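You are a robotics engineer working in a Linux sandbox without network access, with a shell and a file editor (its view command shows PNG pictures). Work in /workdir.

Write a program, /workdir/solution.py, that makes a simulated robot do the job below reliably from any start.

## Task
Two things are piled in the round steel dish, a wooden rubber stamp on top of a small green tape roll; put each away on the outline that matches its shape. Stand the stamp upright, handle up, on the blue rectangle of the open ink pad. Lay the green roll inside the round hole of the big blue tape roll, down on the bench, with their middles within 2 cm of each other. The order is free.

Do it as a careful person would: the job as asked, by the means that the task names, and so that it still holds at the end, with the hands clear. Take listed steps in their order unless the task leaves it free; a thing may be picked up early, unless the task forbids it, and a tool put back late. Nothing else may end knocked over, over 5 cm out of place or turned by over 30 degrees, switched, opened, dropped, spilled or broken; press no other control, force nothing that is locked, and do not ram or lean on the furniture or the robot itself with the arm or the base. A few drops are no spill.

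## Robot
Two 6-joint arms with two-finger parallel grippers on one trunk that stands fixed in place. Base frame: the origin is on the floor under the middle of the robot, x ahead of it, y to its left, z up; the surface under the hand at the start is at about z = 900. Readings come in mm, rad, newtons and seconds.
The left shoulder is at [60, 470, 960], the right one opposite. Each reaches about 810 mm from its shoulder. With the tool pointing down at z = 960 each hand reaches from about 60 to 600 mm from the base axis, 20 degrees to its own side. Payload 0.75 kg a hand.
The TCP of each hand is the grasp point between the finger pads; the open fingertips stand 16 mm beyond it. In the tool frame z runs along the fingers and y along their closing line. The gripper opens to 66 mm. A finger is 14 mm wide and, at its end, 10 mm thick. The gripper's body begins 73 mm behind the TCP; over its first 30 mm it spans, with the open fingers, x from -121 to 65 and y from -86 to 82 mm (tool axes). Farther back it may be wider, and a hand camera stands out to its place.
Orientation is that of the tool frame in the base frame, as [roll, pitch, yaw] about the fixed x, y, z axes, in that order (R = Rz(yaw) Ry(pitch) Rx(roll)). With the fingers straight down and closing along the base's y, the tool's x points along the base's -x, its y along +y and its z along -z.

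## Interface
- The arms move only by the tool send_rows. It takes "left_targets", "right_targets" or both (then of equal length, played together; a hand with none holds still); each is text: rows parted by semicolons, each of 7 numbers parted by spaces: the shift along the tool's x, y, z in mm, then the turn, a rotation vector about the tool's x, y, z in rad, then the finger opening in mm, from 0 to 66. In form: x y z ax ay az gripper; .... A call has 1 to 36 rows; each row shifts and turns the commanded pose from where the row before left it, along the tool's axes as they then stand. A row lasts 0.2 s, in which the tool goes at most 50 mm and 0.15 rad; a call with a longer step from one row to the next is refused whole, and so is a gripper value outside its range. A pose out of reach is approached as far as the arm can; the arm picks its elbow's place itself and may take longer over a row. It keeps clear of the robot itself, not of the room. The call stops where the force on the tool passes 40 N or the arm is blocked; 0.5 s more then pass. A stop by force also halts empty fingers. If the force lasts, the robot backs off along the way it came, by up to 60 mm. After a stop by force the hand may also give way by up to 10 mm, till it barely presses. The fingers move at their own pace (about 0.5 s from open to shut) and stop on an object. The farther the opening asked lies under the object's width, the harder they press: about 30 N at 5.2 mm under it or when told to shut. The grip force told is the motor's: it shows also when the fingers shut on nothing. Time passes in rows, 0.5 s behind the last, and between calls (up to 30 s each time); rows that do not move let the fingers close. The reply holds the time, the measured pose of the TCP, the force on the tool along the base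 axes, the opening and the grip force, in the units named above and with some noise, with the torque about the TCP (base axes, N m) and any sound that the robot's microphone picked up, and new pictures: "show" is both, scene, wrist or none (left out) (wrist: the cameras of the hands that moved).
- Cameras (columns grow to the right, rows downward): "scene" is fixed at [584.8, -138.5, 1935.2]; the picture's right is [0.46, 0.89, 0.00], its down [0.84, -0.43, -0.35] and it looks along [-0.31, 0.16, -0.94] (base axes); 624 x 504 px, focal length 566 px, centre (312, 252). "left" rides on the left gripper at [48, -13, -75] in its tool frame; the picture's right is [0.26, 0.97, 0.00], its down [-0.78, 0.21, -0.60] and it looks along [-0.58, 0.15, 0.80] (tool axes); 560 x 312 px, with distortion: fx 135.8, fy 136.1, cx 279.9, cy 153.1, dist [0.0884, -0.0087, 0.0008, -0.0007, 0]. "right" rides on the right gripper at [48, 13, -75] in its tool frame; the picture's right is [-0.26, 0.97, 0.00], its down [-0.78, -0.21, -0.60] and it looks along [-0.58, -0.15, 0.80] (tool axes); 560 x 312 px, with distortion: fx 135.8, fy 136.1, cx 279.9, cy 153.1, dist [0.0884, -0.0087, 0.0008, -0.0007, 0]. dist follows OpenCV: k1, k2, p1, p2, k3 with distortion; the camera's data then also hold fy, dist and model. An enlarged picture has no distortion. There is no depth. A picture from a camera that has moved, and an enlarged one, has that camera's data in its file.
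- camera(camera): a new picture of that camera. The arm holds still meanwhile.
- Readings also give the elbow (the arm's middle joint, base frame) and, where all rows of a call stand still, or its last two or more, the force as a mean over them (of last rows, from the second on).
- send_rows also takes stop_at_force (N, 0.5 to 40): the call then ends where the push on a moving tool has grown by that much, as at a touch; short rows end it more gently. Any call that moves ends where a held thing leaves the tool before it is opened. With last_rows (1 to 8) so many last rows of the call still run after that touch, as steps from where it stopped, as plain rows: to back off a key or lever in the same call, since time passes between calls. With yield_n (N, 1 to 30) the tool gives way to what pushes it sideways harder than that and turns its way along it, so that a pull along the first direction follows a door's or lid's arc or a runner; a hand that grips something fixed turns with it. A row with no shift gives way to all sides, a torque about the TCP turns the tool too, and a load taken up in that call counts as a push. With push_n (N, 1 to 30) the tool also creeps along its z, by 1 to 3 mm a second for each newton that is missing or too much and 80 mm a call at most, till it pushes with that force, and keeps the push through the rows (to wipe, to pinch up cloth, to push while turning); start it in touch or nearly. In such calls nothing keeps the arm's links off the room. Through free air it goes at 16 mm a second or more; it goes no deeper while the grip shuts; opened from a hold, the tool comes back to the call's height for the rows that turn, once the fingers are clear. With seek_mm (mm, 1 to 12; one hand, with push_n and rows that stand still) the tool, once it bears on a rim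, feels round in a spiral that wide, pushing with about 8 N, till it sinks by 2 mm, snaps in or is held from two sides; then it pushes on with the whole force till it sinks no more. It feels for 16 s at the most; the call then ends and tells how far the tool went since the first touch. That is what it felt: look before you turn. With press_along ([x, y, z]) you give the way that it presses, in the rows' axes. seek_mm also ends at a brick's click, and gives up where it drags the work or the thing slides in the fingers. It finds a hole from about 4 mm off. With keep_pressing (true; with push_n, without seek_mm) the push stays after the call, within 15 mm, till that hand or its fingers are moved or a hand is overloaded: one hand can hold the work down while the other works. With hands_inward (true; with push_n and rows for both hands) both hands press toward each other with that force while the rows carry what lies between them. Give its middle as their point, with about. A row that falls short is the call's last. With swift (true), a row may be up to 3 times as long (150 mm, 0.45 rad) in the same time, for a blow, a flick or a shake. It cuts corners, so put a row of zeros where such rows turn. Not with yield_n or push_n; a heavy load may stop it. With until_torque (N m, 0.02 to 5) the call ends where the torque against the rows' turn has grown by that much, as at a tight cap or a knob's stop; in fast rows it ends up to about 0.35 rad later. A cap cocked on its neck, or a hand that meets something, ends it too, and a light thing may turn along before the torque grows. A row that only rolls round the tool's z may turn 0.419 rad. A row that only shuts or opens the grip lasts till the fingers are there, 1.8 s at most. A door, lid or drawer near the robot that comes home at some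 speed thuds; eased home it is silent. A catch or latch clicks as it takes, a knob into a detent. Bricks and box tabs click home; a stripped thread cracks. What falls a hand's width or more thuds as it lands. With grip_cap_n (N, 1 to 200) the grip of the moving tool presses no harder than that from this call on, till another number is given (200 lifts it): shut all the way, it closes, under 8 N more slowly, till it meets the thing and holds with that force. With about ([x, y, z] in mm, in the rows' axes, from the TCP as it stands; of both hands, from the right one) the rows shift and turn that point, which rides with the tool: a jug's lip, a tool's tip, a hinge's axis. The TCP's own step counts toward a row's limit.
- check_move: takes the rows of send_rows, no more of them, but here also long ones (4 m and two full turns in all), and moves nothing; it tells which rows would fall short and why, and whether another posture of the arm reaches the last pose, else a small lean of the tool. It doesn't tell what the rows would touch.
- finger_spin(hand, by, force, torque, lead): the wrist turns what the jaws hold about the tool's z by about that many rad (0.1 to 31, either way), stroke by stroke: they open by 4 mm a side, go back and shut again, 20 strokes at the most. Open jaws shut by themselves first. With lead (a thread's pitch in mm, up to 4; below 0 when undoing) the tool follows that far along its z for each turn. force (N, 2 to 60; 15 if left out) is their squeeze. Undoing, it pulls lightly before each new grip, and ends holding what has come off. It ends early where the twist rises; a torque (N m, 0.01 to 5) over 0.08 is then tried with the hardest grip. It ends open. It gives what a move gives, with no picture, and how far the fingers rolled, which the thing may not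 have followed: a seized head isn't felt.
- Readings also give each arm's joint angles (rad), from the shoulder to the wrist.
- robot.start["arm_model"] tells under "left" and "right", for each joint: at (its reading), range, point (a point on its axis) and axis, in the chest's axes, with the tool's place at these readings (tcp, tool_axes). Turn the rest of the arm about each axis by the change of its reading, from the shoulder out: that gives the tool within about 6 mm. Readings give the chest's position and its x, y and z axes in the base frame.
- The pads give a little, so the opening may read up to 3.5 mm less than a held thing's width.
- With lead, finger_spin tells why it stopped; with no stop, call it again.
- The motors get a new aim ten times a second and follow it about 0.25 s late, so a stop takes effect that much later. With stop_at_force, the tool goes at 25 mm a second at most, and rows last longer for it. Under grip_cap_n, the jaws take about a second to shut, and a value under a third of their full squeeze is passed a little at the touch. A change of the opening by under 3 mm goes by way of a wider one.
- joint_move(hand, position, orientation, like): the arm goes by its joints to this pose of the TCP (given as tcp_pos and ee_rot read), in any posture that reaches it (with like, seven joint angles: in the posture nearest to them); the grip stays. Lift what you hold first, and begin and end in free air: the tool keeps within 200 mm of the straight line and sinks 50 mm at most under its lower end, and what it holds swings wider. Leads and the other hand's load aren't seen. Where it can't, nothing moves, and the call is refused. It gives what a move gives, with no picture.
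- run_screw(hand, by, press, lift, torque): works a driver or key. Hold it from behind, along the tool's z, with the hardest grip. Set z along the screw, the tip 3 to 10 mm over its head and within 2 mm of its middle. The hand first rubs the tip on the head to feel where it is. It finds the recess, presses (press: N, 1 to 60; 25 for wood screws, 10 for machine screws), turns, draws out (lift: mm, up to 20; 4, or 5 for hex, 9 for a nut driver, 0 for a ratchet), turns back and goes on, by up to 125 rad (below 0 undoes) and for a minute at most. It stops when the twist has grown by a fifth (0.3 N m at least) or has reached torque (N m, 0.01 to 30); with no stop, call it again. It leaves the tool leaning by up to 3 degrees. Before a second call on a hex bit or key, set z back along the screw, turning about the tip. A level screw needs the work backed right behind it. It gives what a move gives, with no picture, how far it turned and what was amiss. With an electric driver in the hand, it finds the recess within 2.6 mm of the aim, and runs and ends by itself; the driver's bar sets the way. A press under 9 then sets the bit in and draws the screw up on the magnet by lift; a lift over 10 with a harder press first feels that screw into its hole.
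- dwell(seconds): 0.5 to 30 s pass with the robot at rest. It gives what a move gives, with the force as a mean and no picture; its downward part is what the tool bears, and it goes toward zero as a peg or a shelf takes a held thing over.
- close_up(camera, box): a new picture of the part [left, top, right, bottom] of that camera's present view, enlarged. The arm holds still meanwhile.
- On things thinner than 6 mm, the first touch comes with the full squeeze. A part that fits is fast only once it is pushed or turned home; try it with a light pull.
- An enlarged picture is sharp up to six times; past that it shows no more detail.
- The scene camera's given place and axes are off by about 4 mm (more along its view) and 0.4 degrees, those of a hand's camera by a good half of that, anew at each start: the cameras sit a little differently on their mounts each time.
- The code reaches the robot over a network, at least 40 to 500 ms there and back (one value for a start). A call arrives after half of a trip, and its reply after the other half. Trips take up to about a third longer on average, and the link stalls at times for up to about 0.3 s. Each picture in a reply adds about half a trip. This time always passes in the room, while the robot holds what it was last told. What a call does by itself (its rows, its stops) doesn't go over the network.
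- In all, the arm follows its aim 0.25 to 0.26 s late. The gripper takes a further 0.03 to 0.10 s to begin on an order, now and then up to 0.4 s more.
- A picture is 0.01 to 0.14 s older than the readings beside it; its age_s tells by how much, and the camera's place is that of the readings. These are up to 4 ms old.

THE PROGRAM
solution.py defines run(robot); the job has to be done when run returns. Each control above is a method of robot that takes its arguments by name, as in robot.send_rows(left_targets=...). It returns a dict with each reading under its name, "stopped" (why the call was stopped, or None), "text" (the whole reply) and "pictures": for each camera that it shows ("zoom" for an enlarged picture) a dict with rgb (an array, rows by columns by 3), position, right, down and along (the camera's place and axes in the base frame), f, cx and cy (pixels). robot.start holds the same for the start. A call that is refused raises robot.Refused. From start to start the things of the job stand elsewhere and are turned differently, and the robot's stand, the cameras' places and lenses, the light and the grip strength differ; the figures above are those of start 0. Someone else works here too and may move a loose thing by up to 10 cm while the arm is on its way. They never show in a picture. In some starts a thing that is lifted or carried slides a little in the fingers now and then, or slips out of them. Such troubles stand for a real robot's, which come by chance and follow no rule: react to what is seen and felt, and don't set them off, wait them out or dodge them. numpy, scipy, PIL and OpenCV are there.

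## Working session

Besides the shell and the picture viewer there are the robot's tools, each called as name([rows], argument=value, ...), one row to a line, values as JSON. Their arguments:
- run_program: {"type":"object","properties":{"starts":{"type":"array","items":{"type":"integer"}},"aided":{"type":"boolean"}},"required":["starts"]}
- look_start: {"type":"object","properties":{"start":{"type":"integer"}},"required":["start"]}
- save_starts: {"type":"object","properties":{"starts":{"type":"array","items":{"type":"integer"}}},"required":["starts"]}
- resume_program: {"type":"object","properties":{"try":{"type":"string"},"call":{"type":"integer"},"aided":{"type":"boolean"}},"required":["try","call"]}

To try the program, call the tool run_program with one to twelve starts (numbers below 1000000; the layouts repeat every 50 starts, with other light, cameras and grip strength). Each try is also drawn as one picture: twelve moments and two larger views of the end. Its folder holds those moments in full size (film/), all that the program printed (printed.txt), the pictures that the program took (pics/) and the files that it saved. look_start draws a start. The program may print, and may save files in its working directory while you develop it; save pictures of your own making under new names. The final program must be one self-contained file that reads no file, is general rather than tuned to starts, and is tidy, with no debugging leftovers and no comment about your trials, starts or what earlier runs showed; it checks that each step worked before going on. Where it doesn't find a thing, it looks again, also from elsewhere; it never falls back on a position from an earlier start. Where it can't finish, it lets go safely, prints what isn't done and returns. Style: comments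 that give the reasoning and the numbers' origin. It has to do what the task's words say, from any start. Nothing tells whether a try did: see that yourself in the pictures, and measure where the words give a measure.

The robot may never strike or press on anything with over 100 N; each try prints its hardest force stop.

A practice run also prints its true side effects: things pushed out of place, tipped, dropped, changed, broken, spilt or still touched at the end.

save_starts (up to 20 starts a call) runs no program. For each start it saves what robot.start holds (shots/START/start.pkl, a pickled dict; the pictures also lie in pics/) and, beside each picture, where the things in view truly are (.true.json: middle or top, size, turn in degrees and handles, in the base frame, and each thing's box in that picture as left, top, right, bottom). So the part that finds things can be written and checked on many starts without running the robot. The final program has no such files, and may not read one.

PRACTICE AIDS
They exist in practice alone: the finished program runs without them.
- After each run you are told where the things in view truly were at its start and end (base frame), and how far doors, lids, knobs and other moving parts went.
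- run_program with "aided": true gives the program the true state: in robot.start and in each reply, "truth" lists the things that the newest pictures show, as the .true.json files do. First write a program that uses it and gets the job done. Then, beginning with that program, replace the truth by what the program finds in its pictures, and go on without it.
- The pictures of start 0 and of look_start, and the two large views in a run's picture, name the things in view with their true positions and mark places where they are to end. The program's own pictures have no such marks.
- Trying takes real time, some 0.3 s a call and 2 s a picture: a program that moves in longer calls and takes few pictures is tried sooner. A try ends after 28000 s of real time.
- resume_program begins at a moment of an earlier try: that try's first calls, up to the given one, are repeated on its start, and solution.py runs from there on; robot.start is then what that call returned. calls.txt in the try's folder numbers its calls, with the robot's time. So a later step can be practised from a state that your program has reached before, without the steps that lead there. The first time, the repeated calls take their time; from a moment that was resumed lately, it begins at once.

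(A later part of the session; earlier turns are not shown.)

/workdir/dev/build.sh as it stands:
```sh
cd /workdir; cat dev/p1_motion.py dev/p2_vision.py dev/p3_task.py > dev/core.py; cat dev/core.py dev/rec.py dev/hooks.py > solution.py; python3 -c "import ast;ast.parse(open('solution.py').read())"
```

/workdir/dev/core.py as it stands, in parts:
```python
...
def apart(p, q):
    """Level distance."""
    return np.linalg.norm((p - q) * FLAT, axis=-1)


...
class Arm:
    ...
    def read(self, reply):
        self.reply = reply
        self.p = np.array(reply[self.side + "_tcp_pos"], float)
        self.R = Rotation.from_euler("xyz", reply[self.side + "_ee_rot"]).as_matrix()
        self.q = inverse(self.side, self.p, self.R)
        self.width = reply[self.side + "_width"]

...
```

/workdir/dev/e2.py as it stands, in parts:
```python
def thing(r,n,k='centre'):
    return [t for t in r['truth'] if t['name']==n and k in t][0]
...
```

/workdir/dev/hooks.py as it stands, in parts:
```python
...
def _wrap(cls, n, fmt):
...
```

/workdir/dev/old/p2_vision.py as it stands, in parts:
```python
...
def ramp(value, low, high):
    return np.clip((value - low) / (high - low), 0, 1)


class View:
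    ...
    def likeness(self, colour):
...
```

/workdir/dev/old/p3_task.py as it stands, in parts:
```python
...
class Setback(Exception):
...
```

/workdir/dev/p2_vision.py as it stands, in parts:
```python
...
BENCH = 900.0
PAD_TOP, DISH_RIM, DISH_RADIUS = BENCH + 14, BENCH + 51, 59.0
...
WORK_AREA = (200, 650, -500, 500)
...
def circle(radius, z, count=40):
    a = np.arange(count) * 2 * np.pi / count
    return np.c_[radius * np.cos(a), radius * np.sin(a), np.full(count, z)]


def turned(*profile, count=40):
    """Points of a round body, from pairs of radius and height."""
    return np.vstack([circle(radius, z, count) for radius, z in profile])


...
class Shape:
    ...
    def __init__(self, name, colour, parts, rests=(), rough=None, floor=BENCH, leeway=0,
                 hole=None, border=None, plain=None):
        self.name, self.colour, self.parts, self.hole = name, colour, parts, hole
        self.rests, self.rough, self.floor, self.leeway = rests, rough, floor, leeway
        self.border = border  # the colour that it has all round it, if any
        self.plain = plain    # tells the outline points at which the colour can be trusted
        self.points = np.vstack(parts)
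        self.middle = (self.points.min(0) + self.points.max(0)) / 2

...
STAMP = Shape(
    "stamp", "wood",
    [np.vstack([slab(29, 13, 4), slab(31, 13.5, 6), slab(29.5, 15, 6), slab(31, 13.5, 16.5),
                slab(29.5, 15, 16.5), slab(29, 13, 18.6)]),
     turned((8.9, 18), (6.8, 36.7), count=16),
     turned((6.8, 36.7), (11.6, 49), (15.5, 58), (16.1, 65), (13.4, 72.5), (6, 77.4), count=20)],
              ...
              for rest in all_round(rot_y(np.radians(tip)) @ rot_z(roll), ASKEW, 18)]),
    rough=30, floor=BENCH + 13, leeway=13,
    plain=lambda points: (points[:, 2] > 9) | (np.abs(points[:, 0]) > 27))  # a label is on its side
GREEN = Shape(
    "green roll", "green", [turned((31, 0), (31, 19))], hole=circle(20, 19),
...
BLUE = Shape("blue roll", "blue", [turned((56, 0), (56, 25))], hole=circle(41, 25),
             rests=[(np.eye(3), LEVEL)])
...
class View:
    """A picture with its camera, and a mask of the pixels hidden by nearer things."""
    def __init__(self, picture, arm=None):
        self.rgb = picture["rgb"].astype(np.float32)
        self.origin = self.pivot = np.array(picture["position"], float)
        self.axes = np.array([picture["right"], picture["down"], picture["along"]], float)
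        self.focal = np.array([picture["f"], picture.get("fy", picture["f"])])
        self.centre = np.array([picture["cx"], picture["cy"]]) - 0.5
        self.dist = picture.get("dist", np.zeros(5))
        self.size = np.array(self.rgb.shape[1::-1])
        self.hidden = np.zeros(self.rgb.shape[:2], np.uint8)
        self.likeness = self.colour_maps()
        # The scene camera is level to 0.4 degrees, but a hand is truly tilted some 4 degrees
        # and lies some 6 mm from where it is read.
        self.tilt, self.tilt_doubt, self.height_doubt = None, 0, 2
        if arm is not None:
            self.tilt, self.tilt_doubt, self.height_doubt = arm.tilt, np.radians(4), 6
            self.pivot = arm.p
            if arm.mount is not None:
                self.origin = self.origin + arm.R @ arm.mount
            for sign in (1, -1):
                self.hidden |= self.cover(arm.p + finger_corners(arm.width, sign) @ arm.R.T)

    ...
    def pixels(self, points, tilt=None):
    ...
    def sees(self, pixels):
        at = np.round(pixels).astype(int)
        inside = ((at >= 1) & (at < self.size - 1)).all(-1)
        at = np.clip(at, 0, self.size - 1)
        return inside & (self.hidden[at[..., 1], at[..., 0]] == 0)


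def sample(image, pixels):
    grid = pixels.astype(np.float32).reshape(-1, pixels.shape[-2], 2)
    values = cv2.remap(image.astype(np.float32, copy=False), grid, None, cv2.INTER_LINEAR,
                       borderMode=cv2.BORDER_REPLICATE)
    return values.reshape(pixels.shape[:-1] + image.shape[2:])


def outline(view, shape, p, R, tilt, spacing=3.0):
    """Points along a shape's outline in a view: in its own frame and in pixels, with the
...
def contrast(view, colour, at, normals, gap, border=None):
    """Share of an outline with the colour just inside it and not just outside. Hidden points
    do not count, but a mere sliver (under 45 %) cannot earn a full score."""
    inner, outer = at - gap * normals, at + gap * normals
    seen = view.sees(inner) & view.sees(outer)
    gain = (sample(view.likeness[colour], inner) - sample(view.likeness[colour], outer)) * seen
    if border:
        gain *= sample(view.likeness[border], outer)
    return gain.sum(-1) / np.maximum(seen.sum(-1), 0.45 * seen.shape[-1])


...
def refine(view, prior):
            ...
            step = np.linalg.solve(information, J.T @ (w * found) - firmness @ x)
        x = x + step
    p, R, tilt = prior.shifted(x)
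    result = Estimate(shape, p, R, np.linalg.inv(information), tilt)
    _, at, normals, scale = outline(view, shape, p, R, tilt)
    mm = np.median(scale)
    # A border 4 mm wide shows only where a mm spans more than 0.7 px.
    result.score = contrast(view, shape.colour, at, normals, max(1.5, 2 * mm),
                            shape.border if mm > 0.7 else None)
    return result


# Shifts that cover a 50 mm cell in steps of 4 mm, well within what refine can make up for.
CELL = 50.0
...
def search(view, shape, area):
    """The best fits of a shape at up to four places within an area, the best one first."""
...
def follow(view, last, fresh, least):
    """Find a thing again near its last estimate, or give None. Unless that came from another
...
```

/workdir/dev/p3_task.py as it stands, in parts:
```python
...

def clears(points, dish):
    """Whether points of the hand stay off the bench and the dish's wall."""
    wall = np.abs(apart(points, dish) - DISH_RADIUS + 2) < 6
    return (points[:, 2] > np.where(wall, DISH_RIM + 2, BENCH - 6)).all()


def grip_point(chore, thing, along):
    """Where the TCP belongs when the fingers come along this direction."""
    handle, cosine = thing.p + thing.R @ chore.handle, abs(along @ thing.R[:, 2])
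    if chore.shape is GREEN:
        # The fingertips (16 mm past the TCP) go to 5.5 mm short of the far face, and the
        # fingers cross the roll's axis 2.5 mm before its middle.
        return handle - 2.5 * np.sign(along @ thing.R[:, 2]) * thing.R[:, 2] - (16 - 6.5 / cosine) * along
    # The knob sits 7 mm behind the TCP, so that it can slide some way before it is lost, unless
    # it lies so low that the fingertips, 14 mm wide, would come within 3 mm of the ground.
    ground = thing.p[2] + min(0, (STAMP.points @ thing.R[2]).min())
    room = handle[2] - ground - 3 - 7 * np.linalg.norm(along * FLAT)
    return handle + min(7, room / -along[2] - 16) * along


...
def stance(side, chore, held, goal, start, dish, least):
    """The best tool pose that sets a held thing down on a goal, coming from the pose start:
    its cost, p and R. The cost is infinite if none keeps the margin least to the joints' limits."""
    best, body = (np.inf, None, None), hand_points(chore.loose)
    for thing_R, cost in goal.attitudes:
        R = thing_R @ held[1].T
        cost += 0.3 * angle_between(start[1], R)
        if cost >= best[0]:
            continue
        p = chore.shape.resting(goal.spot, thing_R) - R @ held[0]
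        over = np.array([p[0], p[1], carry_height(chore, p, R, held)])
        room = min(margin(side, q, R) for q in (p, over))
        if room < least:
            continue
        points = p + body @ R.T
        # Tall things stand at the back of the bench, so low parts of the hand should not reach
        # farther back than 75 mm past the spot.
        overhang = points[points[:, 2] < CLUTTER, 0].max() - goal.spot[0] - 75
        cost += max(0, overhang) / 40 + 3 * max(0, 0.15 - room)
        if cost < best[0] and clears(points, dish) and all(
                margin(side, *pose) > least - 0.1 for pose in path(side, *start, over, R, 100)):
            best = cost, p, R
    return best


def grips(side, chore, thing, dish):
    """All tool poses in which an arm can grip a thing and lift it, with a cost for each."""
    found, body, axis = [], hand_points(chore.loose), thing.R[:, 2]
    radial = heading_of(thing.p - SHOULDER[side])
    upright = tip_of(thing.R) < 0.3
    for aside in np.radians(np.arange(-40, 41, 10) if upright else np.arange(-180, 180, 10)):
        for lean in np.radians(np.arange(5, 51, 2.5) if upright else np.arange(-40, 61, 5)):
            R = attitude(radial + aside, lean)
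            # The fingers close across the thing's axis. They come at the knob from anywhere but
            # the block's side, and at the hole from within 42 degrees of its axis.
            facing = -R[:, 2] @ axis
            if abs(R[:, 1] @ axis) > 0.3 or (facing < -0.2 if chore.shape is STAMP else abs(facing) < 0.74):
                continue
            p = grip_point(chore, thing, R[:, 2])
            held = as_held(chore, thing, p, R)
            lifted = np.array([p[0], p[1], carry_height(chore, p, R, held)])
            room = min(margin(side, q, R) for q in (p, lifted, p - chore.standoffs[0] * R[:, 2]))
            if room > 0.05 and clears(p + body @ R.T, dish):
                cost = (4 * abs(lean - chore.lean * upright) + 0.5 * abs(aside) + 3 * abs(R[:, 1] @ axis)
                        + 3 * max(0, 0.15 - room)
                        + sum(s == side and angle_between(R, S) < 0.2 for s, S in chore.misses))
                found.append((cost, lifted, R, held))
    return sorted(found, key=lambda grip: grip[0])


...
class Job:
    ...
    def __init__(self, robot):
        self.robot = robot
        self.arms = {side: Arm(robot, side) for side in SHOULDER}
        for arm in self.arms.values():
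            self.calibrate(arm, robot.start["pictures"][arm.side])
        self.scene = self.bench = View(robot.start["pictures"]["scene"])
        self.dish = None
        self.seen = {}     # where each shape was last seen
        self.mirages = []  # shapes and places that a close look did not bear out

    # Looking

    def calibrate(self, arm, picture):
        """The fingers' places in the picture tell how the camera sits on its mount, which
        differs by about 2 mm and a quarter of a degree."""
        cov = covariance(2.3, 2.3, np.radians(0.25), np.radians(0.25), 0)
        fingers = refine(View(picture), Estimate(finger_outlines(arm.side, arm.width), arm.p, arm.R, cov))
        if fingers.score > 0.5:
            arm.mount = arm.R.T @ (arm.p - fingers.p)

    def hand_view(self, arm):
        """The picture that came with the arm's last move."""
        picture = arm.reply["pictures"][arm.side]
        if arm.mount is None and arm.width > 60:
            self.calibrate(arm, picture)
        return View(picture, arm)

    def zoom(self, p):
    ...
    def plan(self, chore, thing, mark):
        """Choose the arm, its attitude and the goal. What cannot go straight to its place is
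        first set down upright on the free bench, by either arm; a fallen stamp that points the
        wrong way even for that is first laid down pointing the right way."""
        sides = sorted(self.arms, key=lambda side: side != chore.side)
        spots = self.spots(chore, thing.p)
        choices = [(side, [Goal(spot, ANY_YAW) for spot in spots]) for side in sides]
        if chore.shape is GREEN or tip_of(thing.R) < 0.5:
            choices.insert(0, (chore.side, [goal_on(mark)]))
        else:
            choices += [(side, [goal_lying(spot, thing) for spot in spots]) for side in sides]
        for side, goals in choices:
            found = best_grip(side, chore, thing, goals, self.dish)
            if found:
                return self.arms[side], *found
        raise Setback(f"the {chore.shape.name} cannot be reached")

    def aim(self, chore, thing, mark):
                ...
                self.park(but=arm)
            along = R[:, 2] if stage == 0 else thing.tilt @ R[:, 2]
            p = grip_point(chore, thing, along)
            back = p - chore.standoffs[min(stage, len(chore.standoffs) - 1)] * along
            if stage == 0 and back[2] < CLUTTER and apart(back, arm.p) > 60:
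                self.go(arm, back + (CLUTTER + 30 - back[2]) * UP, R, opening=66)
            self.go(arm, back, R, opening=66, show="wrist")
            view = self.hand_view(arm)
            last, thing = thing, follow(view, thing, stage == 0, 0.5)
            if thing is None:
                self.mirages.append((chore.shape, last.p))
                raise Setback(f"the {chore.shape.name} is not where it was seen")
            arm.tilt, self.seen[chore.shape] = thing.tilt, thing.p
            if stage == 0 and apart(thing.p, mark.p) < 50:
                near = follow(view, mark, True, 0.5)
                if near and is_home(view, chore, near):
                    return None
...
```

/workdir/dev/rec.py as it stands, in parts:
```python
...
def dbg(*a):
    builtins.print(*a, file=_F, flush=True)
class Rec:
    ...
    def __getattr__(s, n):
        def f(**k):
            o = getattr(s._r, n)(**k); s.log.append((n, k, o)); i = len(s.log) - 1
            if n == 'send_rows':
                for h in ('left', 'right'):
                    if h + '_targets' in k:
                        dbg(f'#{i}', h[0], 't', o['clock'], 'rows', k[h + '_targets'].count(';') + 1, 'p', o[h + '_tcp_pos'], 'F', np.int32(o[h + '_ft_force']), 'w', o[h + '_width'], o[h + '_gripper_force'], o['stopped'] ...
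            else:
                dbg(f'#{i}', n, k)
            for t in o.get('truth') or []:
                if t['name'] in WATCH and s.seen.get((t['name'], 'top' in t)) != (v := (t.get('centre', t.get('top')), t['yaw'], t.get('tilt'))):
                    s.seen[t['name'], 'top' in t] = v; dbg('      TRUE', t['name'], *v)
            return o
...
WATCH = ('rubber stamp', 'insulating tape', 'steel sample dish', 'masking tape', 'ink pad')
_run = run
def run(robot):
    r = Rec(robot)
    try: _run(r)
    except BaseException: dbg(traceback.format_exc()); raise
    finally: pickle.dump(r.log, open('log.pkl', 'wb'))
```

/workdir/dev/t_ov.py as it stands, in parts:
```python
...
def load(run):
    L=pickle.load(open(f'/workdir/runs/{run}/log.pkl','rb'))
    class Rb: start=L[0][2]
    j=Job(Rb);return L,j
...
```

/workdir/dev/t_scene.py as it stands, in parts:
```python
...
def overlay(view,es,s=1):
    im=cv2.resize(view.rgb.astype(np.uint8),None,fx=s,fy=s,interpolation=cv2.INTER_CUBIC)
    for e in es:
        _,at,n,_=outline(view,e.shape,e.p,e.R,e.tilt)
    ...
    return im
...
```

```bash
cd /workdir; python3 - <<'E'
s=open('dev/p2_vision.py').read()
s=s.replace('''                 hole=None, border=None, plain=None):''','''                 hole=None, border=None, plain=None, core=None):''')
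s=s.replace('''        self.points = np.vstack(parts)
''','''        self.core = core      # points inside it that show its colour from every side
        self.points = np.vstack(parts)
''')
s=s.replace('''    rough=30, floor=BENCH + 13, leeway=13,
''','''    rough=30, floor=BENCH + 13, leeway=13,
    core=turned((3, 40), (6, 52), (10, 63), (5, 71), count=8),  # a paper cup has its colour, but is hollow
''')
s=s.replace('''                            shape.border if mm > 0.7 else None)
''','''                            shape.border if mm > 0.7 else None)
    if shape.core is not None:
        core = view.pixels(p + shape.core @ R.T, tilt)
        result.score *= ramp(np.mean(sample(view.likeness[shape.colour], core) * view.sees(core)), 0.2, 0.7)
''')
open('dev/p2_vision.py','w').write(s)
s=open('dev/p3_task.py').read()
s=s.replace('''def clears(points, dish):
    """Whether points of the hand stay off the bench and the dish's wall."""
    wall = np.abs(apart(points, dish) - DISH_RADIUS + 2) < 6
    return (points[:, 2] > np.where(wall, DISH_RIM + 2, BENCH - 6)).all()
''','''def clears(points, dish, ground):
    """Whether points of the hand stay off the bench and the dish's wall. If the ground under a
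    thing seems to be below the bench, the arm reads that much too low."""
    wall = np.abs(apart(points, dish) - DISH_RADIUS + 2) < 6
    return (points[:, 2] + max(0, BENCH - ground) > np.where(wall, DISH_RIM + 2, BENCH - 3)).all()


def ground_under(thing):
    return thing.p[2] + min(0, (thing.shape.points @ thing.R[2]).min())
''')
s=s.replace('''    ground = thing.p[2] + min(0, (STAMP.points @ thing.R[2]).min())
    room = handle[2] - ground - 3''','''    room = handle[2] - ground_under(thing) - 3''')
s=s.replace("clears(points, dish) and all(","clears(points, dish, goal.spot[2]) and all(")
s=s.replace("clears(p + body @ R.T, dish):","clears(p + body @ R.T, dish, ground_under(thing)):")
s=s.replace('''        raise Setback(f"the {chore.shape.name} cannot be reached")''','''        self.mirages.append((chore.shape, thing.p))
        raise Setback(f"the {chore.shape.name} cannot be reached")''')
open('dev/p3_task.py','w').write(s)
E
cat >> dev/hooks.py <<'E'

def _overlay(view, e, tag):
    if e is None: return
    c = view.pixels(e.p + e.R @ e.shape.middle, e.tilt)
    _, at, n, sc = outline(view, e.shape, e.p, e.R, e.tilt)
    s = float(np.clip(150 / (np.ptp(at, axis=0).max() / 2 + 12), 0.4, 5))
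    M = np.array([[s, 0, 160 - s * c[0]], [0, s, 160 - s * c[1]]])
    im = cv2.warpAffine(view.rgb.astype(np.uint8), M, (320, 320), flags=cv2.INTER_CUBIC)
    for a, v in zip(at, view.sees(at)): cv2.circle(im, tuple(np.int32((M @ [*a, 1]) * 16)), 14, (255, 0, 0) if v else (255, 255, 0), -1, cv2.LINE_AA, 4)
    cv2.putText(im, '%d %s %.2f' % (len(_LOG[0]) - 1, tag, e.score), (3, 14), 0, 0.5, (255, 0, 255), 2)
    cv2.imwrite('ov_%03d_%s.png' % (len(_LOG[0]) - 1, tag), im[..., ::-1])
_wrap(None, 'follow', lambda r, a: _overlay(a[0], r, 'follow' + a[1].shape.name[0]))
_wrap(Job, 'locate', lambda r, a: _overlay(r[1], r[0], 'locate' + a[1].name[0]))
_hide = View.hide
def _h(self, thing):
    if thing.shape is not BLUE: _overlay(self, thing, 'held')
    _hide(self, thing)
View.hide = _h
E
sed -i 's/    r = Rec(robot)/    r = Rec(robot); _LOG[:] = [r.log]/; s/^_run = run/_run = run; _LOG = []/' dev/rec.py; sh dev/build.sh; cat dev/mont.py; OMP_NUM_THREADS=1 python3 dev/t_scene.py | cut -d'|' -f1 | paste - - ; ls runs/010_start21/pics | grep left.png | tr '\n' ' '
```

```text
import sys
from PIL import Image, ImageDraw
import os
def mont(fs,out,cols=3,scale=1.0):
    ims=[Image.open(f).convert('RGB') for f in fs]
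    w=int(max(i.width for i in ims)*scale);h=int(max(i.height for i in ims)*scale)
    rows=(len(ims)+cols-1)//cols
    m=Image.new('RGB',(w*cols,h*rows))
    for k,(i,f) in enumerate(zip(ims,fs)):
        i=i.resize((int(i.width*scale),int(i.height*scale)),Image.LANCZOS)
        ImageDraw.Draw(i).text((3,3),'/'.join(f.split('/')[-3::2]),fill=(255,0,0))
        m.paste(i,((k%cols)*w,(k//cols)*h))
    m.save(out)
if __name__=='__main__':
    mont(sys.argv[3:],'/workdir/dev/m.png',int(sys.argv[1]),float(sys.argv[2]))
 0 T0.88 f0.34 f0.29 f0.04a 	 1 T0.88 T0.74a f0.31a f0.24a 
 2 T0.90 f0.26a f0.24 f0.22a 	 3 T0.88 f0.32 f0.00 f0.00 
 4 T0.90 f0.26 f0.25 f0.00 	 5 T0.80 f0.35a f0.30a f0.25 
 6 T0.91 T0.89 f0.30a f0.29a 	 7 T0.84 f0.35a f0.25a f0.15a 
 8 T0.81 f0.49a f0.42a f0.38 	 9 T0.84 f0.39 f0.31a f0.30 
10 T0.93 f0.29 f0.03a f0.00 	11 T0.89 f0.29 f0.15a f0.00 
12 T0.84 T0.58a T0.32 T0.10 	13 T0.96 f0.27 f0.21 f0.17a 
14 T0.84 T0.84 f0.34 f0.27a 	15 T0.77 f0.46a f0.44a f0.42a 
16 f0.77a f0.74 f0.54a f0.40a 	17 T0.80 T0.57a T0.32 f0.28 
18 T0.85 f0.51a f0.44a f0.22 	19 T0.91 f0.63a f0.32 f0.16 
20 T0.97 f0.34a f0.00 f0.00 	21 T0.58 f0.32a f0.26 f0.16 
22 T0.94 f0.23a f0.22 f0.20 	23 T0.97 f0.35a f0.16 f0.00 
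24 T0.85 f0.33 f0.28a f0.20a 	25 T0.97 f0.42a f0.28a f0.00 
26 T0.82 f0.51a f0.51a f0.10 	27 T0.93 f0.41 f0.35a f0.29 
28 T0.76 f0.41a f0.00 f0.00 	29 T0.77 T0.75 f0.43a f0.28a 
30 T0.93 f0.49a f0.44a f0.40a 	31 T0.89 f0.71 f0.00 f0.00 
32 T0.93 f0.00 f0.00 f0.00 	33 T0.96 f0.34a f0.20 f0.13a 
34 T0.69 f0.43 f0.27 f0.06 	35 T0.89 f0.25 f0.21 f0.19a 
36 T0.71 T0.53 f0.53a f0.24a 	37 T0.81 f0.47a f0.46a f0.42a 
38 T0.88 f0.25a f0.20a f0.00 	39 T0.90 f0.37a f0.37a f0.37a 
000_left.png 046_left.png 048_left.png 049_left.png 059_left.png 060_left.png 063_left.png 064_left.png 090_left.png 091_left.png 093_left.png 102_left.png 104_left.png 105_left.png 106_left.png 
```

```bash
cd /workdir; cat > dev/t_a.py <<'E'
exec(open('/workdir/dev/t_scene.py').read().split("if __name__")[0])
ims=[]
for s,k in ((16,0),(31,1),(19,1),(36,2)):
    d=pickle.load(open(f'/workdir/shots/{s}/start.pkl','rb'));v=View(d['pictures']['scene'])
    e=search(v,STAMP,WORK_AREA)[k]
    im=overlay(v,[e],4);c=np.int32(v.pixels(e.p+e.R@e.shape.middle)*4);c=np.clip(c,160,[624*4-160,504*4-160])
    ims.append(im[c[1]-160:c[1]+160,c[0]-160:c[0]+160])
top=np.hstack(ims)
row=[]
for n in ('049','060'):
    im=cv2.imread(f'runs/010_start21/pics/{n}_left.png')[...,::-1];row.append(cv2.resize(im[:200,120:440],(640,400),interpolation=cv2.INTER_CUBIC))
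cv2.imwrite('dev/m.png',np.vstack([top,np.hstack(row)])[...,::-1])
E
python3 dev/t_a.py
```

```text
(no output)
```

View /workdir/dev/m.png

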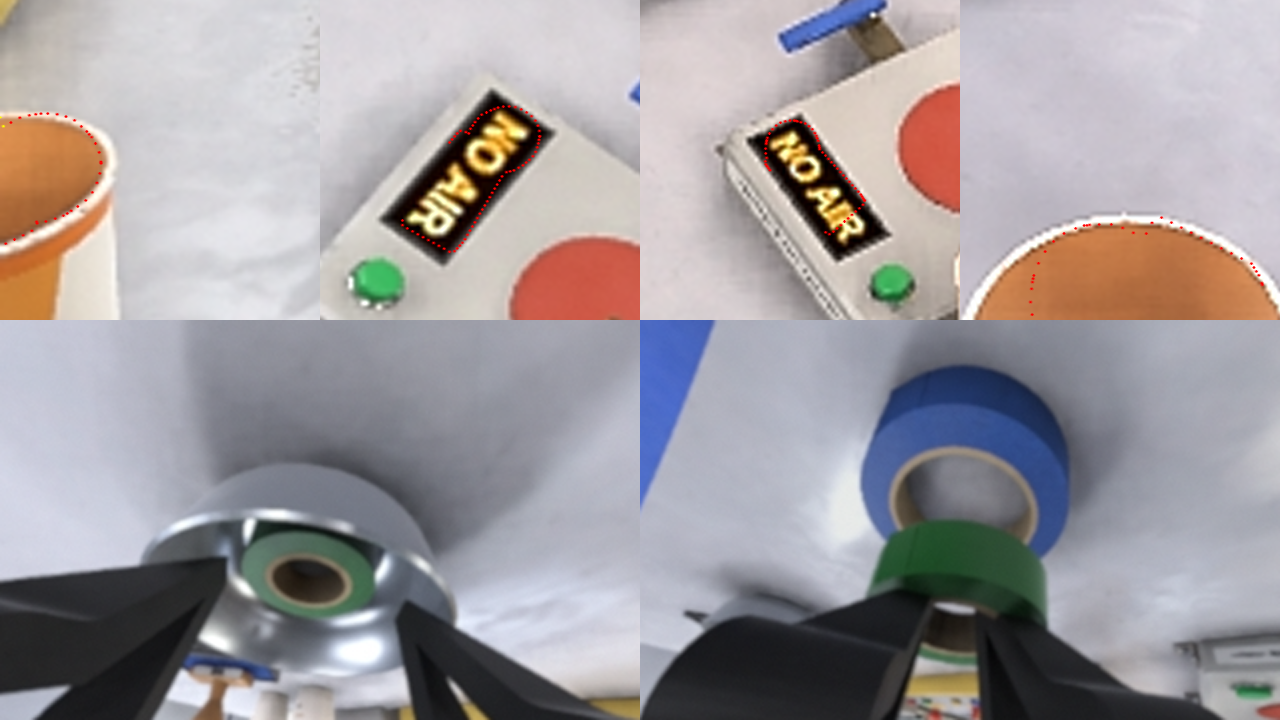

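```bash
cd /workdir; python3 - <<'E'
s=open('dev/p2_vision.py').read()
s=s.replace('''        self.tilt, self.tilt_doubt, self.height_doubt = None, 0, 2
        if arm is not None:
            self.tilt, self.tilt_doubt, self.height_doubt = arm.tilt, np.radians(4), 6
''','''        self.tilt, self.tilt_doubt, self.height_doubt = None, 0, 2
        # The share of an outline that must be in view for a full score. A hand's camera is so
        # near that the fingers and the picture's edge often hide half.
        self.enough = 0.75
        if arm is not None:
            self.tilt, self.tilt_doubt, self.height_doubt = arm.tilt, np.radians(4), 6
            self.enough = 0.45
''')
s=s.replace('''    """Share of an outline with the colour just inside it and not just outside. Hidden points
    do not count, but a mere sliver (under 45 %) cannot earn a full score."""''','''    """Share of an outline in view that has the colour just inside it and not just outside."""''')
s=s.replace("0.45 * seen.shape[-1])","view.enough * seen.shape[-1])")
s=s.replace("  # a paper cup has its colour, but is hollow","  # the handle is solid wood")
open('dev/p2_vision.py','w').write(s)
s=open('dev/p3_task.py').read()
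s=s.replace("follow(view, thing, stage == 0, 0.5)","follow(view, thing, stage == 0, 0.42)")
open('dev/p3_task.py','w').write(s)
s=open('dev/rec.py').read()
s=s.replace('''            o = getattr(s._r, n)(**k);''','''            if n == 'send_rows': k = s.inject(k)
            o = getattr(s._r, n)(**k);''')
s=s.replace('''    seen = {}
''','''    seen = {}
    drops = None
    def inject(s, k):
        if s.drops is None:
            s.rng = np.random.default_rng(SEED + int(abs(s.start['left_tcp_pos'][0] * 1000 + s.start['right_tcp_pos'][1] * 37)))
            s.drops = {name: [(int(s.rng.random() > P_LIFT), s.rng.uniform(*FRACTION)) for _ in range(n)] for name, n in DROP.items()}; s.count = {'stamp': 0, 'green': 0}
        h = 'left' if 'left_targets' in k else 'right'
        rows = [r.split() for r in k[h + '_targets'].split(';')]; w = s.log[-1][2].get(h + '_width', 0)
        name = 'stamp' if float(rows[0][6]) == 0 and 22 < w < 36 else 'green' if float(rows[0][6]) == 45 and 6 < w < 22 else None
        if name and len(rows) >= 4 and s.drops.get(name):
            which, f = s.drops[name][0]
            if s.count[name] == which:
                s.drops[name].pop(0); s.count[name] = 0
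                first = int(f * len(rows))
                for r in rows[first:]: r[6] = '56' if name == 'stamp' else '0.5'
                dbg('   ** DROP', name, 'call', which, 'row', first, 'of', len(rows))
                return {**k, h + '_targets': '; '.join(' '.join(r) for r in rows)}
            s.count[name] += 1
        return k
''')
open('dev/rec.py','w').write(s)
E
cat > dev/build.sh <<'E'
cd /workdir; cat dev/p1_motion.py dev/p2_vision.py dev/p3_task.py > dev/core.py
(cat dev/core.py; echo; echo "DROP = {}; SEED = 0; P_LIFT = 0.25; FRACTION = (0, 1); SHIFT = {}"; echo "$1"; cat dev/rec.py dev/hooks.py) > solution.py; python3 -c "import ast;ast.parse(open('solution.py').read())"
E
sh dev/build.sh "DROP={'stamp':1,'green':1}"
```

```text
(no output)
```

run_program(starts=[16,9,10,11], aided=true)

```text
start 16: the program ran to its end; ended at 294 s after 154 calls; force stops 0; side effects: none; picture: runs/011_start16/film.png
truly, at the start (base frame, mm): rubber stamp middle [360.0, -46.0, 965.0], turned -90.0 degrees; ink pad top [260.0, -343.0, 914.0], turned -99.0 degrees; insulating tape middle [360.0, -46.0, 916.0], turned -90.0 degrees; white front bench middle [590.0, 185.0, 885.0], turned -90.0 degrees; steel sample dish middle [360.0, -46.0, 925.0], turned -90.0 degrees; ink pad middle [296.0, -349.0, 908.0], turned -99.0 degrees; masking tape middle [349.0, 306.0, 912.0], turned -90.0 degrees; cup lid middle [560.0, -255.0, 1004.0], turned -85.0 degrees; plastic cup middle [560.0, -255.0, 953.0], turned -85.0 degrees; plastic cup middle [585.0, 174.0, 953.0], turned -105.0 degrees; plastic cup middle [555.0, -350.0, 953.0], turned -65.0 degrees
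truly, at the end (base frame, mm): rubber stamp middle [265.0, -339.0, 953.0], turned -99.0 degrees; ink pad top [260.0, -343.0, 914.0], turned -99.0 degrees; insulating tape middle [352.0, 306.0, 909.0], turned -30.0 degrees; white front bench middle [590.0, 185.0, 885.0], turned -90.0 degrees; ink pad middle [296.0, -349.0, 908.0], turned -99.0 degrees; masking tape middle [349.0, 306.0, 912.0], turned -90.0 degrees; plastic cup middle [555.0, -350.0, 953.0], turned -65.0 degrees; cup lid middle [560.0, -255.0, 1004.0], turned -85.0 degrees; plastic cup middle [560.0, -255.0, 953.0], turned -85.0 degrees; green test key middle [630.0, 400.0, 947.0], slid to -0.0 (shut 0.0, open 3.0)
truly, parts that move: green belt on key slides from 0 (shut) to 3 (open) mm: -0 at the start, -0 to -0 on the way, -0 at the end; yellow reset key slides from 0 (shut) to 3 (open) mm: -0 at the start, -0 to -0 on the way, -0 at the end; blue find part key slides from 0 (shut) to 3 (open) mm: -0 at the start, -0 to -0 on the way, -0 at the end; black forward key slides from 0 (shut) to 3 (open) mm: -0 at the start, -0 to -0 on the way, -0 at the end; feed handwheel turns from 0 (shut) to 360 (open) degrees: -0 at the start, -0 to -0 on the way, -0 at the end; white back key slides from 0 (shut) to 3 (open) mm: -0 at the start, -0 to -0 on the way, -0 at the end; green test key slides from 0 (shut) to 3 (open) mm: -0 at the start, -0 to -0 on the way, -0 at the end; red belt off key slides from 0 (shut) to 3 (open) mm: -0 at the start, -0 to -0 on the way, -0 at the end
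Setback: the stamp is not in the fingers.
Setback: the green roll is not in the fingers.
Setback: the stamp cannot be reached.
Done: the stamp stands on the ink pad and the green roll lies in the blue roll.

start 9: the program ran to its end; ended at 707 s after 326 calls; force stops 0; side effects: stamp tipped; picture: runs/011_start9/film.png
truly, at the start (base frame, mm): rubber stamp middle [410.0, -55.0, 965.0], turned -90.0 degrees; ink pad top [500.0, -224.0, 914.0], turned 71.0 degrees; insulating tape middle [410.0, -55.0, 916.0], turned -90.0 degrees; white front bench middle [640.0, 185.0, 885.0], turned -90.0 degrees; steel sample dish middle [410.0, -55.0, 925.0], turned -90.0 degrees; ink pad middle [466.0, -212.0, 908.0], turned 71.0 degrees; masking tape middle [428.0, 266.0, 912.0], turned -90.0 degrees; cup lid middle [610.0, -255.0, 1004.0], turned -85.0 degrees; plastic cup middle [610.0, -255.0, 953.0], turned -85.0 degrees; plastic cup middle [635.0, 165.0, 953.0], turned -105.0 degrees
truly, at the end (base frame, mm): rubber stamp middle [407.0, -41.0, 948.0], turned 118.0 degrees; ink pad top [500.0, -224.0, 914.0], turned 71.0 degrees; insulating tape middle [412.0, -56.0, 916.0], turned -90.0 degrees; white front bench middle [640.0, 185.0, 885.0], turned -90.0 degrees; masking tape middle [428.0, 266.0, 912.0], turned -90.0 degrees; ink pad middle [466.0, -212.0, 908.0], turned 71.0 degrees; plastic cup middle [605.0, -350.0, 953.0], turned -65.0 degrees; cup lid middle [610.0, -255.0, 1004.0], turned -85.0 degrees
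truly, parts that move: green belt on key slides from 0 (shut) to 3 (open) mm: -0 at the start, -0 to -0 on the way, -0 at the end; yellow reset key slides from 0 (shut) to 3 (open) mm: -0 at the start, -0 to -0 on the way, -0 at the end; red belt off key slides from 0 (shut) to 3 (open) mm: -0 at the start, -0 to -0 on the way, -0 at the end; blue find part key slides from 0 (shut) to 3 (open) mm: -0 at the start, -0 to -0 on the way, -0 at the end; black forward key slides from 0 (shut) to 3 (open) mm: -0 at the start, -0 to -0 on the way, -0 at the end; feed handwheel turns from 0 (shut) to 360 (open) degrees: -0 at the start, -0 to -0 on the way, -0 at the end; red emergency stop button slides from 0 (shut) to 6 (open) mm: 0 at the start, 0 to 0 on the way, 0 at the end; green test key slides from 0 (shut) to 3 (open) mm: -0 at the start, -0 to -0 on the way, -0 at the end
Setback: the stamp is not in the fingers.
Setback: the stamp cannot be reached.
Setback: the stamp cannot be reached.
Setback: the stamp cannot be reached.
Setback: the stamp is not where it was seen.
Setback: the stamp is not where it was seen.
Setback: the stamp cannot be reached.
Setback: the stamp cannot be reached.
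Setback: the green roll is not where it was seen.
Setback: the green roll is not where it was seen.
Setback: the green roll is nowhere to be seen.
Setback: the green roll is nowhere to be seen.
Setback: the green roll is nowhere to be seen.
Setback: the green roll is nowhere to be seen.
Setback: the green roll is not where it was seen.
Setback: the green roll is nowhere to be seen.
Not done: the stamp is not at its place in the ink pad.
Not done: the green roll is not at its place in the blue roll.

start 10: the program ran to its end; ended at 738 s after 394 calls; force stops 0; side effects: none; picture: runs/011_start10/film.png
truly, at the start (base frame, mm): rubber stamp middle [289.0, 50.0, 965.0], turned -90.0 degrees; ink pad top [352.0, -217.0, 914.0], turned -77.0 degrees; insulating tape middle [289.0, 50.0, 916.0], turned -90.0 degrees; white front bench middle [590.0, 235.0, 885.0], turned -90.0 degrees; steel sample dish middle [289.0, 50.0, 925.0], turned -90.0 degrees; ink pad middle [387.0, -208.0, 908.0], turned -77.0 degrees; masking tape middle [382.0, 275.0, 912.0], turned -90.0 degrees; cup lid middle [560.0, -205.0, 1004.0], turned -85.0 degrees; plastic cup middle [514.0, 270.0, 953.0], turned -105.0 degrees; plastic cup middle [560.0, -205.0, 953.0], turned -85.0 degrees; plastic cup middle [555.0, -300.0, 953.0], turned -65.0 degrees
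truly, at the end (base frame, mm): rubber stamp middle [354.0, -215.0, 953.0], turned -77.0 degrees; ink pad top [353.0, -216.0, 914.0], turned -77.0 degrees; insulating tape middle [383.0, 276.0, 909.0], turned 40.0 degrees; white front bench middle [590.0, 235.0, 885.0], turned -90.0 degrees; masking tape middle [382.0, 275.0, 912.0], turned -90.0 degrees; ink pad middle [388.0, -207.0, 908.0], turned -77.0 degrees; plastic cup middle [514.0, 270.0, 953.0], turned -105.0 degrees; plastic cup middle [555.0, -300.0, 953.0], turned -65.0 degrees; cracked cup middle [599.0, 350.0, 953.0], turned -85.0 degrees; cup lid middle [560.0, -205.0, 1004.0], turned -85.0 degrees; plastic cup middle [560.0, -205.0, 953.0], turned -85.0 degrees
truly, parts that move: green test key slides from 0 (shut) to 3 (open) mm: -0 at the start, -0 to -0 on the way, -0 at the end; yellow reset key slides from 0 (shut) to 3 (open) mm: -0 at the start, -0 to -0 on the way, -0 at the end; blue find part key slides from 0 (shut) to 3 (open) mm: -0 at the start, -0 to -0 on the way, -0 at the end; green belt on key slides from 0 (shut) to 3 (open) mm: -0 at the start, -0 to -0 on the way, -0 at the end; black forward key slides from 0 (shut) to 3 (open) mm: -0 at the start, -0 to -0 on the way, -0 at the end; feed handwheel turns from 0 (shut) to 360 (open) degrees: -0 at the start, -0 to -0 on the way, -0 at the end; red belt off key slides from 0 (shut) to 3 (open) mm: -0 at the start, -0 to -0 on the way, -0 at the end; red emergency stop button slides from 0 (shut) to 6 (open) mm: 0 at the start, 0 to 0 on the way, 0 at the end
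Setback: the stamp is not in the fingers.
Setback: the green roll is not in the fingers.
Not done: the stamp is not at its place in the ink pad.

start 11: the program ran to its end; ended at 559 s after 233 calls; force stops 0; side effects: stamp tipped; stamp was dropped, not set down; picture: runs/011_start11/film.png
truly, at the start (base frame, mm): rubber stamp middle [338.0, 50.0, 965.0], turned -90.0 degrees; ink pad top [358.0, -210.0, 914.0], turned 163.0 degrees; insulating tape middle [338.0, 50.0, 916.0], turned -90.0 degrees; white front bench middle [640.0, 235.0, 885.0], turned -90.0 degrees; masking tape middle [325.0, 301.0, 912.0], turned -90.0 degrees; steel sample dish middle [338.0, 50.0, 925.0], turned -90.0 degrees; ink pad middle [347.0, -245.0, 908.0], turned 163.0 degrees; plastic cup middle [563.0, 270.0, 953.0], turned -105.0 degrees; cup lid middle [610.0, -205.0, 1004.0], turned -85.0 degrees; plastic cup middle [610.0, -205.0, 953.0], turned -85.0 degrees; cracked cup middle [648.0, 350.0, 953.0], turned -85.0 degrees; plastic cup middle [605.0, -300.0, 953.0], turned -65.0 degrees
truly, at the end (base frame, mm): 
truly, parts that move: yellow reset key slides from 0 (shut) to 3 (open) mm: -0 at the start, -0 to -0 on the way, -0 at the end; blue find part key slides from 0 (shut) to 3 (open) mm: -0 at the start, -0 to -0 on the way, -0 at the end; black forward key slides from 0 (shut) to 3 (open) mm: -0 at the start, -0 to -0 on the way, -0 at the end; white back key slides from 0 (shut) to 3 (open) mm: -0 at the start, -0 to -0 on the way, -0 at the end; red belt off key slides from 0 (shut) to 3 (open) mm: -0 at the start, -0 to -0 on the way, -0 at the end; green belt on key slides from 0 (shut) to 3 (open) mm: -0 at the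 start, -0 to -0 on the way, -0 at the end; feed handwheel turns from 0 (shut) to 360 (open) degrees: -0 at the start, -0 to -0 on the way, -0 at the end; green test key slides from 0 (shut) to 3 (open) mm: -0 at the start, -0 to -0 on the way, -0 at the end
Setback: the stamp is not in the fingers.
Setback: the stamp cannot be reached.
Setback: the stamp cannot be reached.
Setback: the stamp cannot be reached.
Setback: the stamp cannot be reached.
Setback: the stamp cannot be reached.
Setback: the stamp is not where it was seen.
Setback: the stamp cannot be reached.
Setback: the green roll is not in the fingers.
Not done: the stamp is not at its place in the ink pad.
```

```bash
cd /workdir; cat > dev/v <<'E'
#!/bin/sh
# v RUN [from-line] [count] [extra exclude]: the log without the move rows; TRUE lines only before a > line
grep -vE "^#|calibrate|search|${4:-zzzz}" /workdir/runs/$1/dev.txt | awk '/TRUE/{t[$2 $3 ($NF=="None")]=$0; next} {for(k in t){print t[k]}; delete t; print}' | sed -E 's/\.0\b//g; s/  +/ /g; s/E \[-?0\. +-?0\. +-?0\.\] //' | cut -c1-150 | tail -n +${2:-1} | head -${3:-80}
E
dev/v 011_start16 8 200 "see_held|follow|creep|ink pad|blue roll"; echo; dev/v 011_start10 8 46 "see_held|creep|follow ink|blue roll"
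```

```text
 ** DROP stamp call 0 row 4 of 5
 TRUE rubber stamp [357, -40, 965] -92 0
 !! advance the stamp is not in the fingers
 > is_home stamp False
 > locate stamp p [365.5 -58.9 921.3] yaw 88 tip 0.6 ax -154 s 0.78
 TRUE rubber stamp [265, -339, 953] -99 0
 > advance stamp False
 > is_home stamp False
 > locate stamp p [ 259.2 -332.4 910.1] yaw 83 tip 0.1 ax -83 E [-4.8 -0.7 -0.2] s 0.75
 > is_home stamp True
 > advance stamp True
 > is_home green roll False
 > locate green roll p [370.2 -33.5 908.5] yaw -2 tip 0.1 ax 78 E [ 0.6 -0.2 -0.3] s 0.90
 TRUE insulating tape [361, -44, 989] -92 0
 ** DROP green call 1 row 5 of 18
 TRUE insulating tape [365, 37, 909] -86 0
 TRUE steel sample dish [360, -47, 925] -90 0
 !! place the green roll is not in the fingers
 !! advance the green roll is not in the fingers
 > is_home stamp False
 > locate stamp p [612.9 105.2 953.8] yaw 63 tip 112.3 ax -86 E [ 0. 0. -0.] s 0.64
 !! plan the stamp cannot be reached
 !! advance the stamp cannot be reached
 > is_home stamp False
 > locate stamp p [ 274.7 -340. 949.8] yaw 80 tip 115.6 ax -97 s 0.62
 > plan right lean 15 toward 91 nose -89 -> [ 465. -310. 900.] lying
 > plan right lean 10 toward 68 nose -112 -> [ 460. -285. 900.] upright
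 > is_home stamp True
 > advance stamp True
 > is_home green roll False
 > locate green roll p [372.8 40.4 907.6] yaw 2 tip 0.4 ax 119 E [ 0. 0. -0.] s 1.00
 TRUE insulating tape [352, 306, 909] -30 0
 TRUE steel sample dish [359, -52, 925] -89 0
 > advance green roll False
 > is_home stamp False
 > locate stamp p [ 274.6 -342.1 948.6] yaw 80 tip 114.7 ax -97 s 0.62
 > plan right lean 40 toward 101 nose -79 -> [ 460. -290. 900.] upright
 > is_home stamp False
 > plan right lean 0 toward 103 nose 103 -> [ 460. -290. 900.] upright
 > is_home stamp True
 > advance stamp True
 > is_home green roll True
 > advance green roll True

 > locate stamp p [298.2 50.8 903.6] yaw 90 tip 0.6 ax -134 s 1.00
 > plan right lean 15 toward 65 nose 65 -> [ 366.3 -208. 913.3] ink pad
 > follow stamp p [288.1 59.2 920.1] yaw 91 tip 0.3 ax -142 E [-1.4 2.3 0.4] s 0.82
 > follow stamp p [288.8 59.2 920.7] yaw 90 tip 0.3 ax -132 E [-1.4 2.1 -0.2] s 0.85
 TRUE rubber stamp [290, 50, 1022] -89 0
 ** DROP stamp call 1 row 3 of 15
 TRUE steel sample dish [289, 49, 925] -90 0
 TRUE rubber stamp [338, -118, 916] 173 89
 !! place the stamp is not in the fingers
 !! advance the stamp is not in the fingers
 > locate ink pad p [ 365.7 -209.3 914.6] yaw 105 tip 0.1 ax 17 E [ 0.6 -1. 0.6] s 0.66
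 > locate stamp p [357.6 -71.9 917.6] yaw -7 tip 91.2 ax -97 s 0.74
 > plan right lean 5 toward 83 nose -97 -> [ 420. -345. 900.] upright
 > follow stamp p [346.1 -71.1 914.4] yaw -7 tip 93.8 ax -97 E [ 0.9 -0.3 -0.5] s 0.73
 TRUE rubber stamp [367, -108, 916] 172 89
 > follow stamp p [360.7 -61.6 929. ] yaw 26 tip 103.3 ax -94 E [3.7 1.8 1.1] s 0.78
 TRUE rubber stamp [432, -86, 916] 171 89
 > follow stamp p [423.1 -36.6 940.1] yaw 94 tip 114.2 ax -85 E [4.3 1.5 2.8] s 0.84
 > plan right lean 30 toward 100 nose -80 -> [ 420. -345. 900.] upright
 > follow stamp p [433.5 -34.6 916.5] yaw -7 tip 95.3 ax -97 E [4.8 1.2 2.2] s 0.72
 > plan right lean 10 toward 79 nose -101 -> [ 420. -345. 900.] upright
 > follow stamp p [435.3 -32. 922.1] yaw -8 tip 98.8 ax -97 E [4.9 1.7 2. ] s 0.77
 > follow stamp p [434.6 -39.1 917.4] yaw -8 tip 95.4 ax -98 E [1.7 2.5 1.5] s 0.86
 > follow stamp p [434.5 -39.6 917.8] yaw -9 tip 95.3 ax -98 E [1.8 2.5 1.4] s 0.88
 TRUE rubber stamp [420, -351, 939] -161 0
 > advance stamp False
 > locate ink pad p [ 366.1 -207.7 913.4] yaw 104 tip 0.1 ax 29 E [ 1.4 -0.6 0.1] s 0.64
 > locate stamp p [ 435.5 -346.9 890.4] yaw 20 tip 0.9 ax 174 s 0.99
 > plan right lean 5 toward 18 nose 18 -> [ 366.1 -207.7 913.4] ink pad
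 > follow stamp p [ 426.5 -349.4 892.8] yaw 19 tip 0.1 ax 141 E [ 1. 0.9 -0.2] s 0.89
 > follow stamp p [ 424.5 -348.7 892.6] yaw 19 tip 0.2 ax -13 E [ 1.2 1. -0.8] s 0.97
 TRUE ink pad [352, -216, 914] -77 None
 TRUE rubber stamp [354, -217, 953] -77 0
 > advance stamp False
 > locate ink pad p [221.5 -50.9 913.9] yaw 91 tip 0 ax -112 E [ 0.2 2.4 -0.8] s 0.62
 > locate stamp p [ 366.1 -216.8 893.9] yaw 102 tip 0.6 ax -131 s 0.99
 > plan right lean 5 toward 40 nose 40 -> [221.5 -50.9 913.9] ink pad
 > follow stamp p [ 357.3 -210.5 909.3] yaw 102 tip 0.1 ax 75 E [ 0.8 1.8 -1.3] s 0.80
 > follow stamp p [ 356.2 -211.2 909.4] yaw 103 tip 0.2 ax 41 E [ 0.5 1.9 -0.9] s 0.86
 TRUE rubber stamp [352, -217, 953] -76 0
 > advance stamp False
 > locate ink pad p [221.3 -57.8 914.1] yaw 91 tip 0 ax 123 E [-0.7 1.9 -0.2] s 0.67
 > locate stamp p [ 364.9 -217. 893.9] yaw 103 tip 0.6 ax -141 s 0.99
 > plan right lean 5 toward 40 nose 40 -> [221.3 -57.8 914.1] ink pad
 > follow stamp p [ 355.7 -210.9 909.2] yaw 103 tip 0.1 ax 101 E [ 0.6 2. -0.9] s 0.78
 > follow stamp p [ 355. -211.7 909.4] yaw 104 tip 0.2 ax 59 E [ 0.3 2. -0.7] s 0.85
```

```bash
cd /workdir; dev/v 011_start9 8 24 "see_held|creep|ink pad|blue roll|advance|is_home"; echo; dev/v 011_start11 8 24 "see_held|creep|ink pad|blue roll|advance|is_home"; ls runs/011_start9/ov_*locates* runs/011_start11/ov_*locates* runs/011_start10/ov_*locatei* runs/011_start16/ov_*locates*| tr '\n' ' '
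```

```text
 TRUE rubber stamp [410, -55, 1021] -90 0
 ** DROP stamp call 1 row 2 of 10
 TRUE insulating tape [412, -56, 916] -90 0
 TRUE steel sample dish [412, -56, 925] -89 0
 TRUE rubber stamp [407, -41, 948] 118 110
 !! place the stamp is not in the fingers
 > locate stamp p [426.3 -76.4 956.1] yaw -64 tip 109.9 ax 118 E [ 0. -0. -0.] s 0.71
 !! plan the stamp cannot be reached
 > locate stamp p [684.9 501.8 936.9] yaw -86 tip 51 ax -98 E [ 0. -0. -0.] s 0.75
 !! plan the stamp cannot be reached
 > locate stamp p [685.1 502.4 936.1] yaw -86 tip 51.1 ax -98 E [ 0. -0. -0.] s 0.75
 !! plan the stamp cannot be reached
 > locate stamp p [ 707.6 -504.1 922.1] yaw -142 tip 69.5 ax 130 E [0. 1. 0.4] s 0.71
 > plan right lean 35 toward -43 nose -43 -> [ 420. -350. 900.] upright
 > follow stamp p [ 681.3 -371.1 928.6] yaw 156 tip 35.4 ax 148 E [0.1 0.7 0.1] s 0.72
 > plan right lean 30 toward -31 nose -31 -> [ 420. -350. 900.] upright
 > follow None
 > locate stamp p [ 718.4 -538.4 929.4] yaw -127 tip 85.7 ax 143 E [-0.3 -0. 0. ] s 0.65
 > plan right lean 30 toward -36 nose -36 -> [ 420. -350. 900.] upright
 > follow None
 > locate stamp p [ 690.5 -477.1 930.4] yaw 11 tip 95.4 ax -78 E [-0.3 1.1 0.2] s 0.71
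 !! plan the stamp cannot be reached
 > locate stamp p [393.6 -6.5 915.1] yaw -22 tip 41.1 ax -117 E [-1.2 2. 1. ] s 0.60
 > plan right lean 5 toward 64 nose 64 -> [ 420. -350. 900.] upright

 TRUE rubber stamp [338, 50, 1020] -90 1
 ** DROP stamp call 1 row 7 of 16
 TRUE rubber stamp [175, -136, 61] 130 89
 !! place the stamp is not in the fingers
 > locate stamp p [626.2 372.8 934.5] yaw -120 tip 58.2 ax -144 E [ 0.7 1. -0.4] s 0.63
 > plan left lean 15 toward 40 nose 40 -> [390. -75. 900.] upright
 > follow stamp p [692.2 396. 944.9] yaw -163 tip 46.5 ax -153 E [-0.5 -0.6 -0.1] s 0.58
 > plan left lean 25 toward 23 nose 23 -> [435. 195. 900.] upright
 > follow stamp p [762.8 468.6 950.7] yaw -180 tip 107.5 ax 15 E [-1.1 -1. -0.3] s 0.47
 !! plan the stamp cannot be reached
 > locate stamp p [649.2 411.8 943.2] yaw 25 tip 80.4 ax 62 E [0.5 0.7 0.3] s 0.63
 !! plan the stamp cannot be reached
 > locate stamp p [571.9 378. 943.4] yaw 134 tip 87.6 ax 59 E [-0.6 -0.9 0.1] s 0.73
 !! plan the stamp cannot be reached
 > locate stamp p [603.5 350.3 947.9] yaw -92 tip 102.9 ax 69 E [0.3 0.4 0.4] s 0.63
 !! plan the stamp cannot be reached
 > locate stamp p [ 648.1 -282.3 956.4] yaw -152 tip 115.8 ax 30 E [ 0.4 0.2 -0. ] s 0.66
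 !! plan the stamp cannot be reached
 > locate stamp p [ 689.9 -300.5 935.8] yaw -149 tip 48.5 ax -162 E [ 0.8 -0.1 -0.3] s 0.62
 > plan right lean 25 toward 15 nose 15 -> [410. -85. 900.] upright
 > follow None
 > locate stamp p [689.2 310.4 924.3] yaw -62 tip 55 ax -155 E [-0.5 -1.1 -0.5] s 0.58
 > plan left lean 30 toward 6 nose 6 -> [345. -85. 900.] upright
 > follow stamp p [562. 198.6 930.3] yaw 47 tip 62 ax 41 E [-0.6 -1. -0.9] s 0.47
runs/011_start10/ov_013_locatei.png runs/011_start10/ov_038_locatei.png runs/011_start10/ov_082_locatei.png runs/011_start10/ov_120_locatei.png runs/011_start10/ov_158_locatei.png runs/011_start10/ov_198_locatei.png runs/011_start10/ov_237_locatei.png runs/011_start10/ov_276_locatei.png runs/011_start10/ov_316_locatei.png runs/011_start10/ov_347_locatei.png runs/011_start10/ov_391_locatei.png runs/011_start11/ov_013_locates.png runs/011_start11/ov_041_locates.png runs/011_start11/ov_057_locates.png runs/011_start11/ov_070_locates.png runs/011_start11/ov_085_locates.png runs/011_start11/ov_102_locates.png runs/011_start11/ov_119_locates.png runs/011_start11/ov_142_locates.png runs/011_start16/ov_006_locates.png runs/011_start16/ov_022_locates.png runs/011_start16/ov_063_locates.png runs/011_start16/ov_100_locates.png runs/011_start16/ov_107_locates.png runs/011_start16/ov_149_locates.png runs/011_start9/ov_006_locates.png runs/011_start9/ov_024_locates.png runs/011_start9/ov_029_locates.png runs/011_start9/ov_048_locates.png runs/011_start9/ov_073_locates.png runs/011_start9/ov_103_locates.png runs/011_start9/ov_134_locates.png runs/011_start9/ov_147_locates.png 
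```

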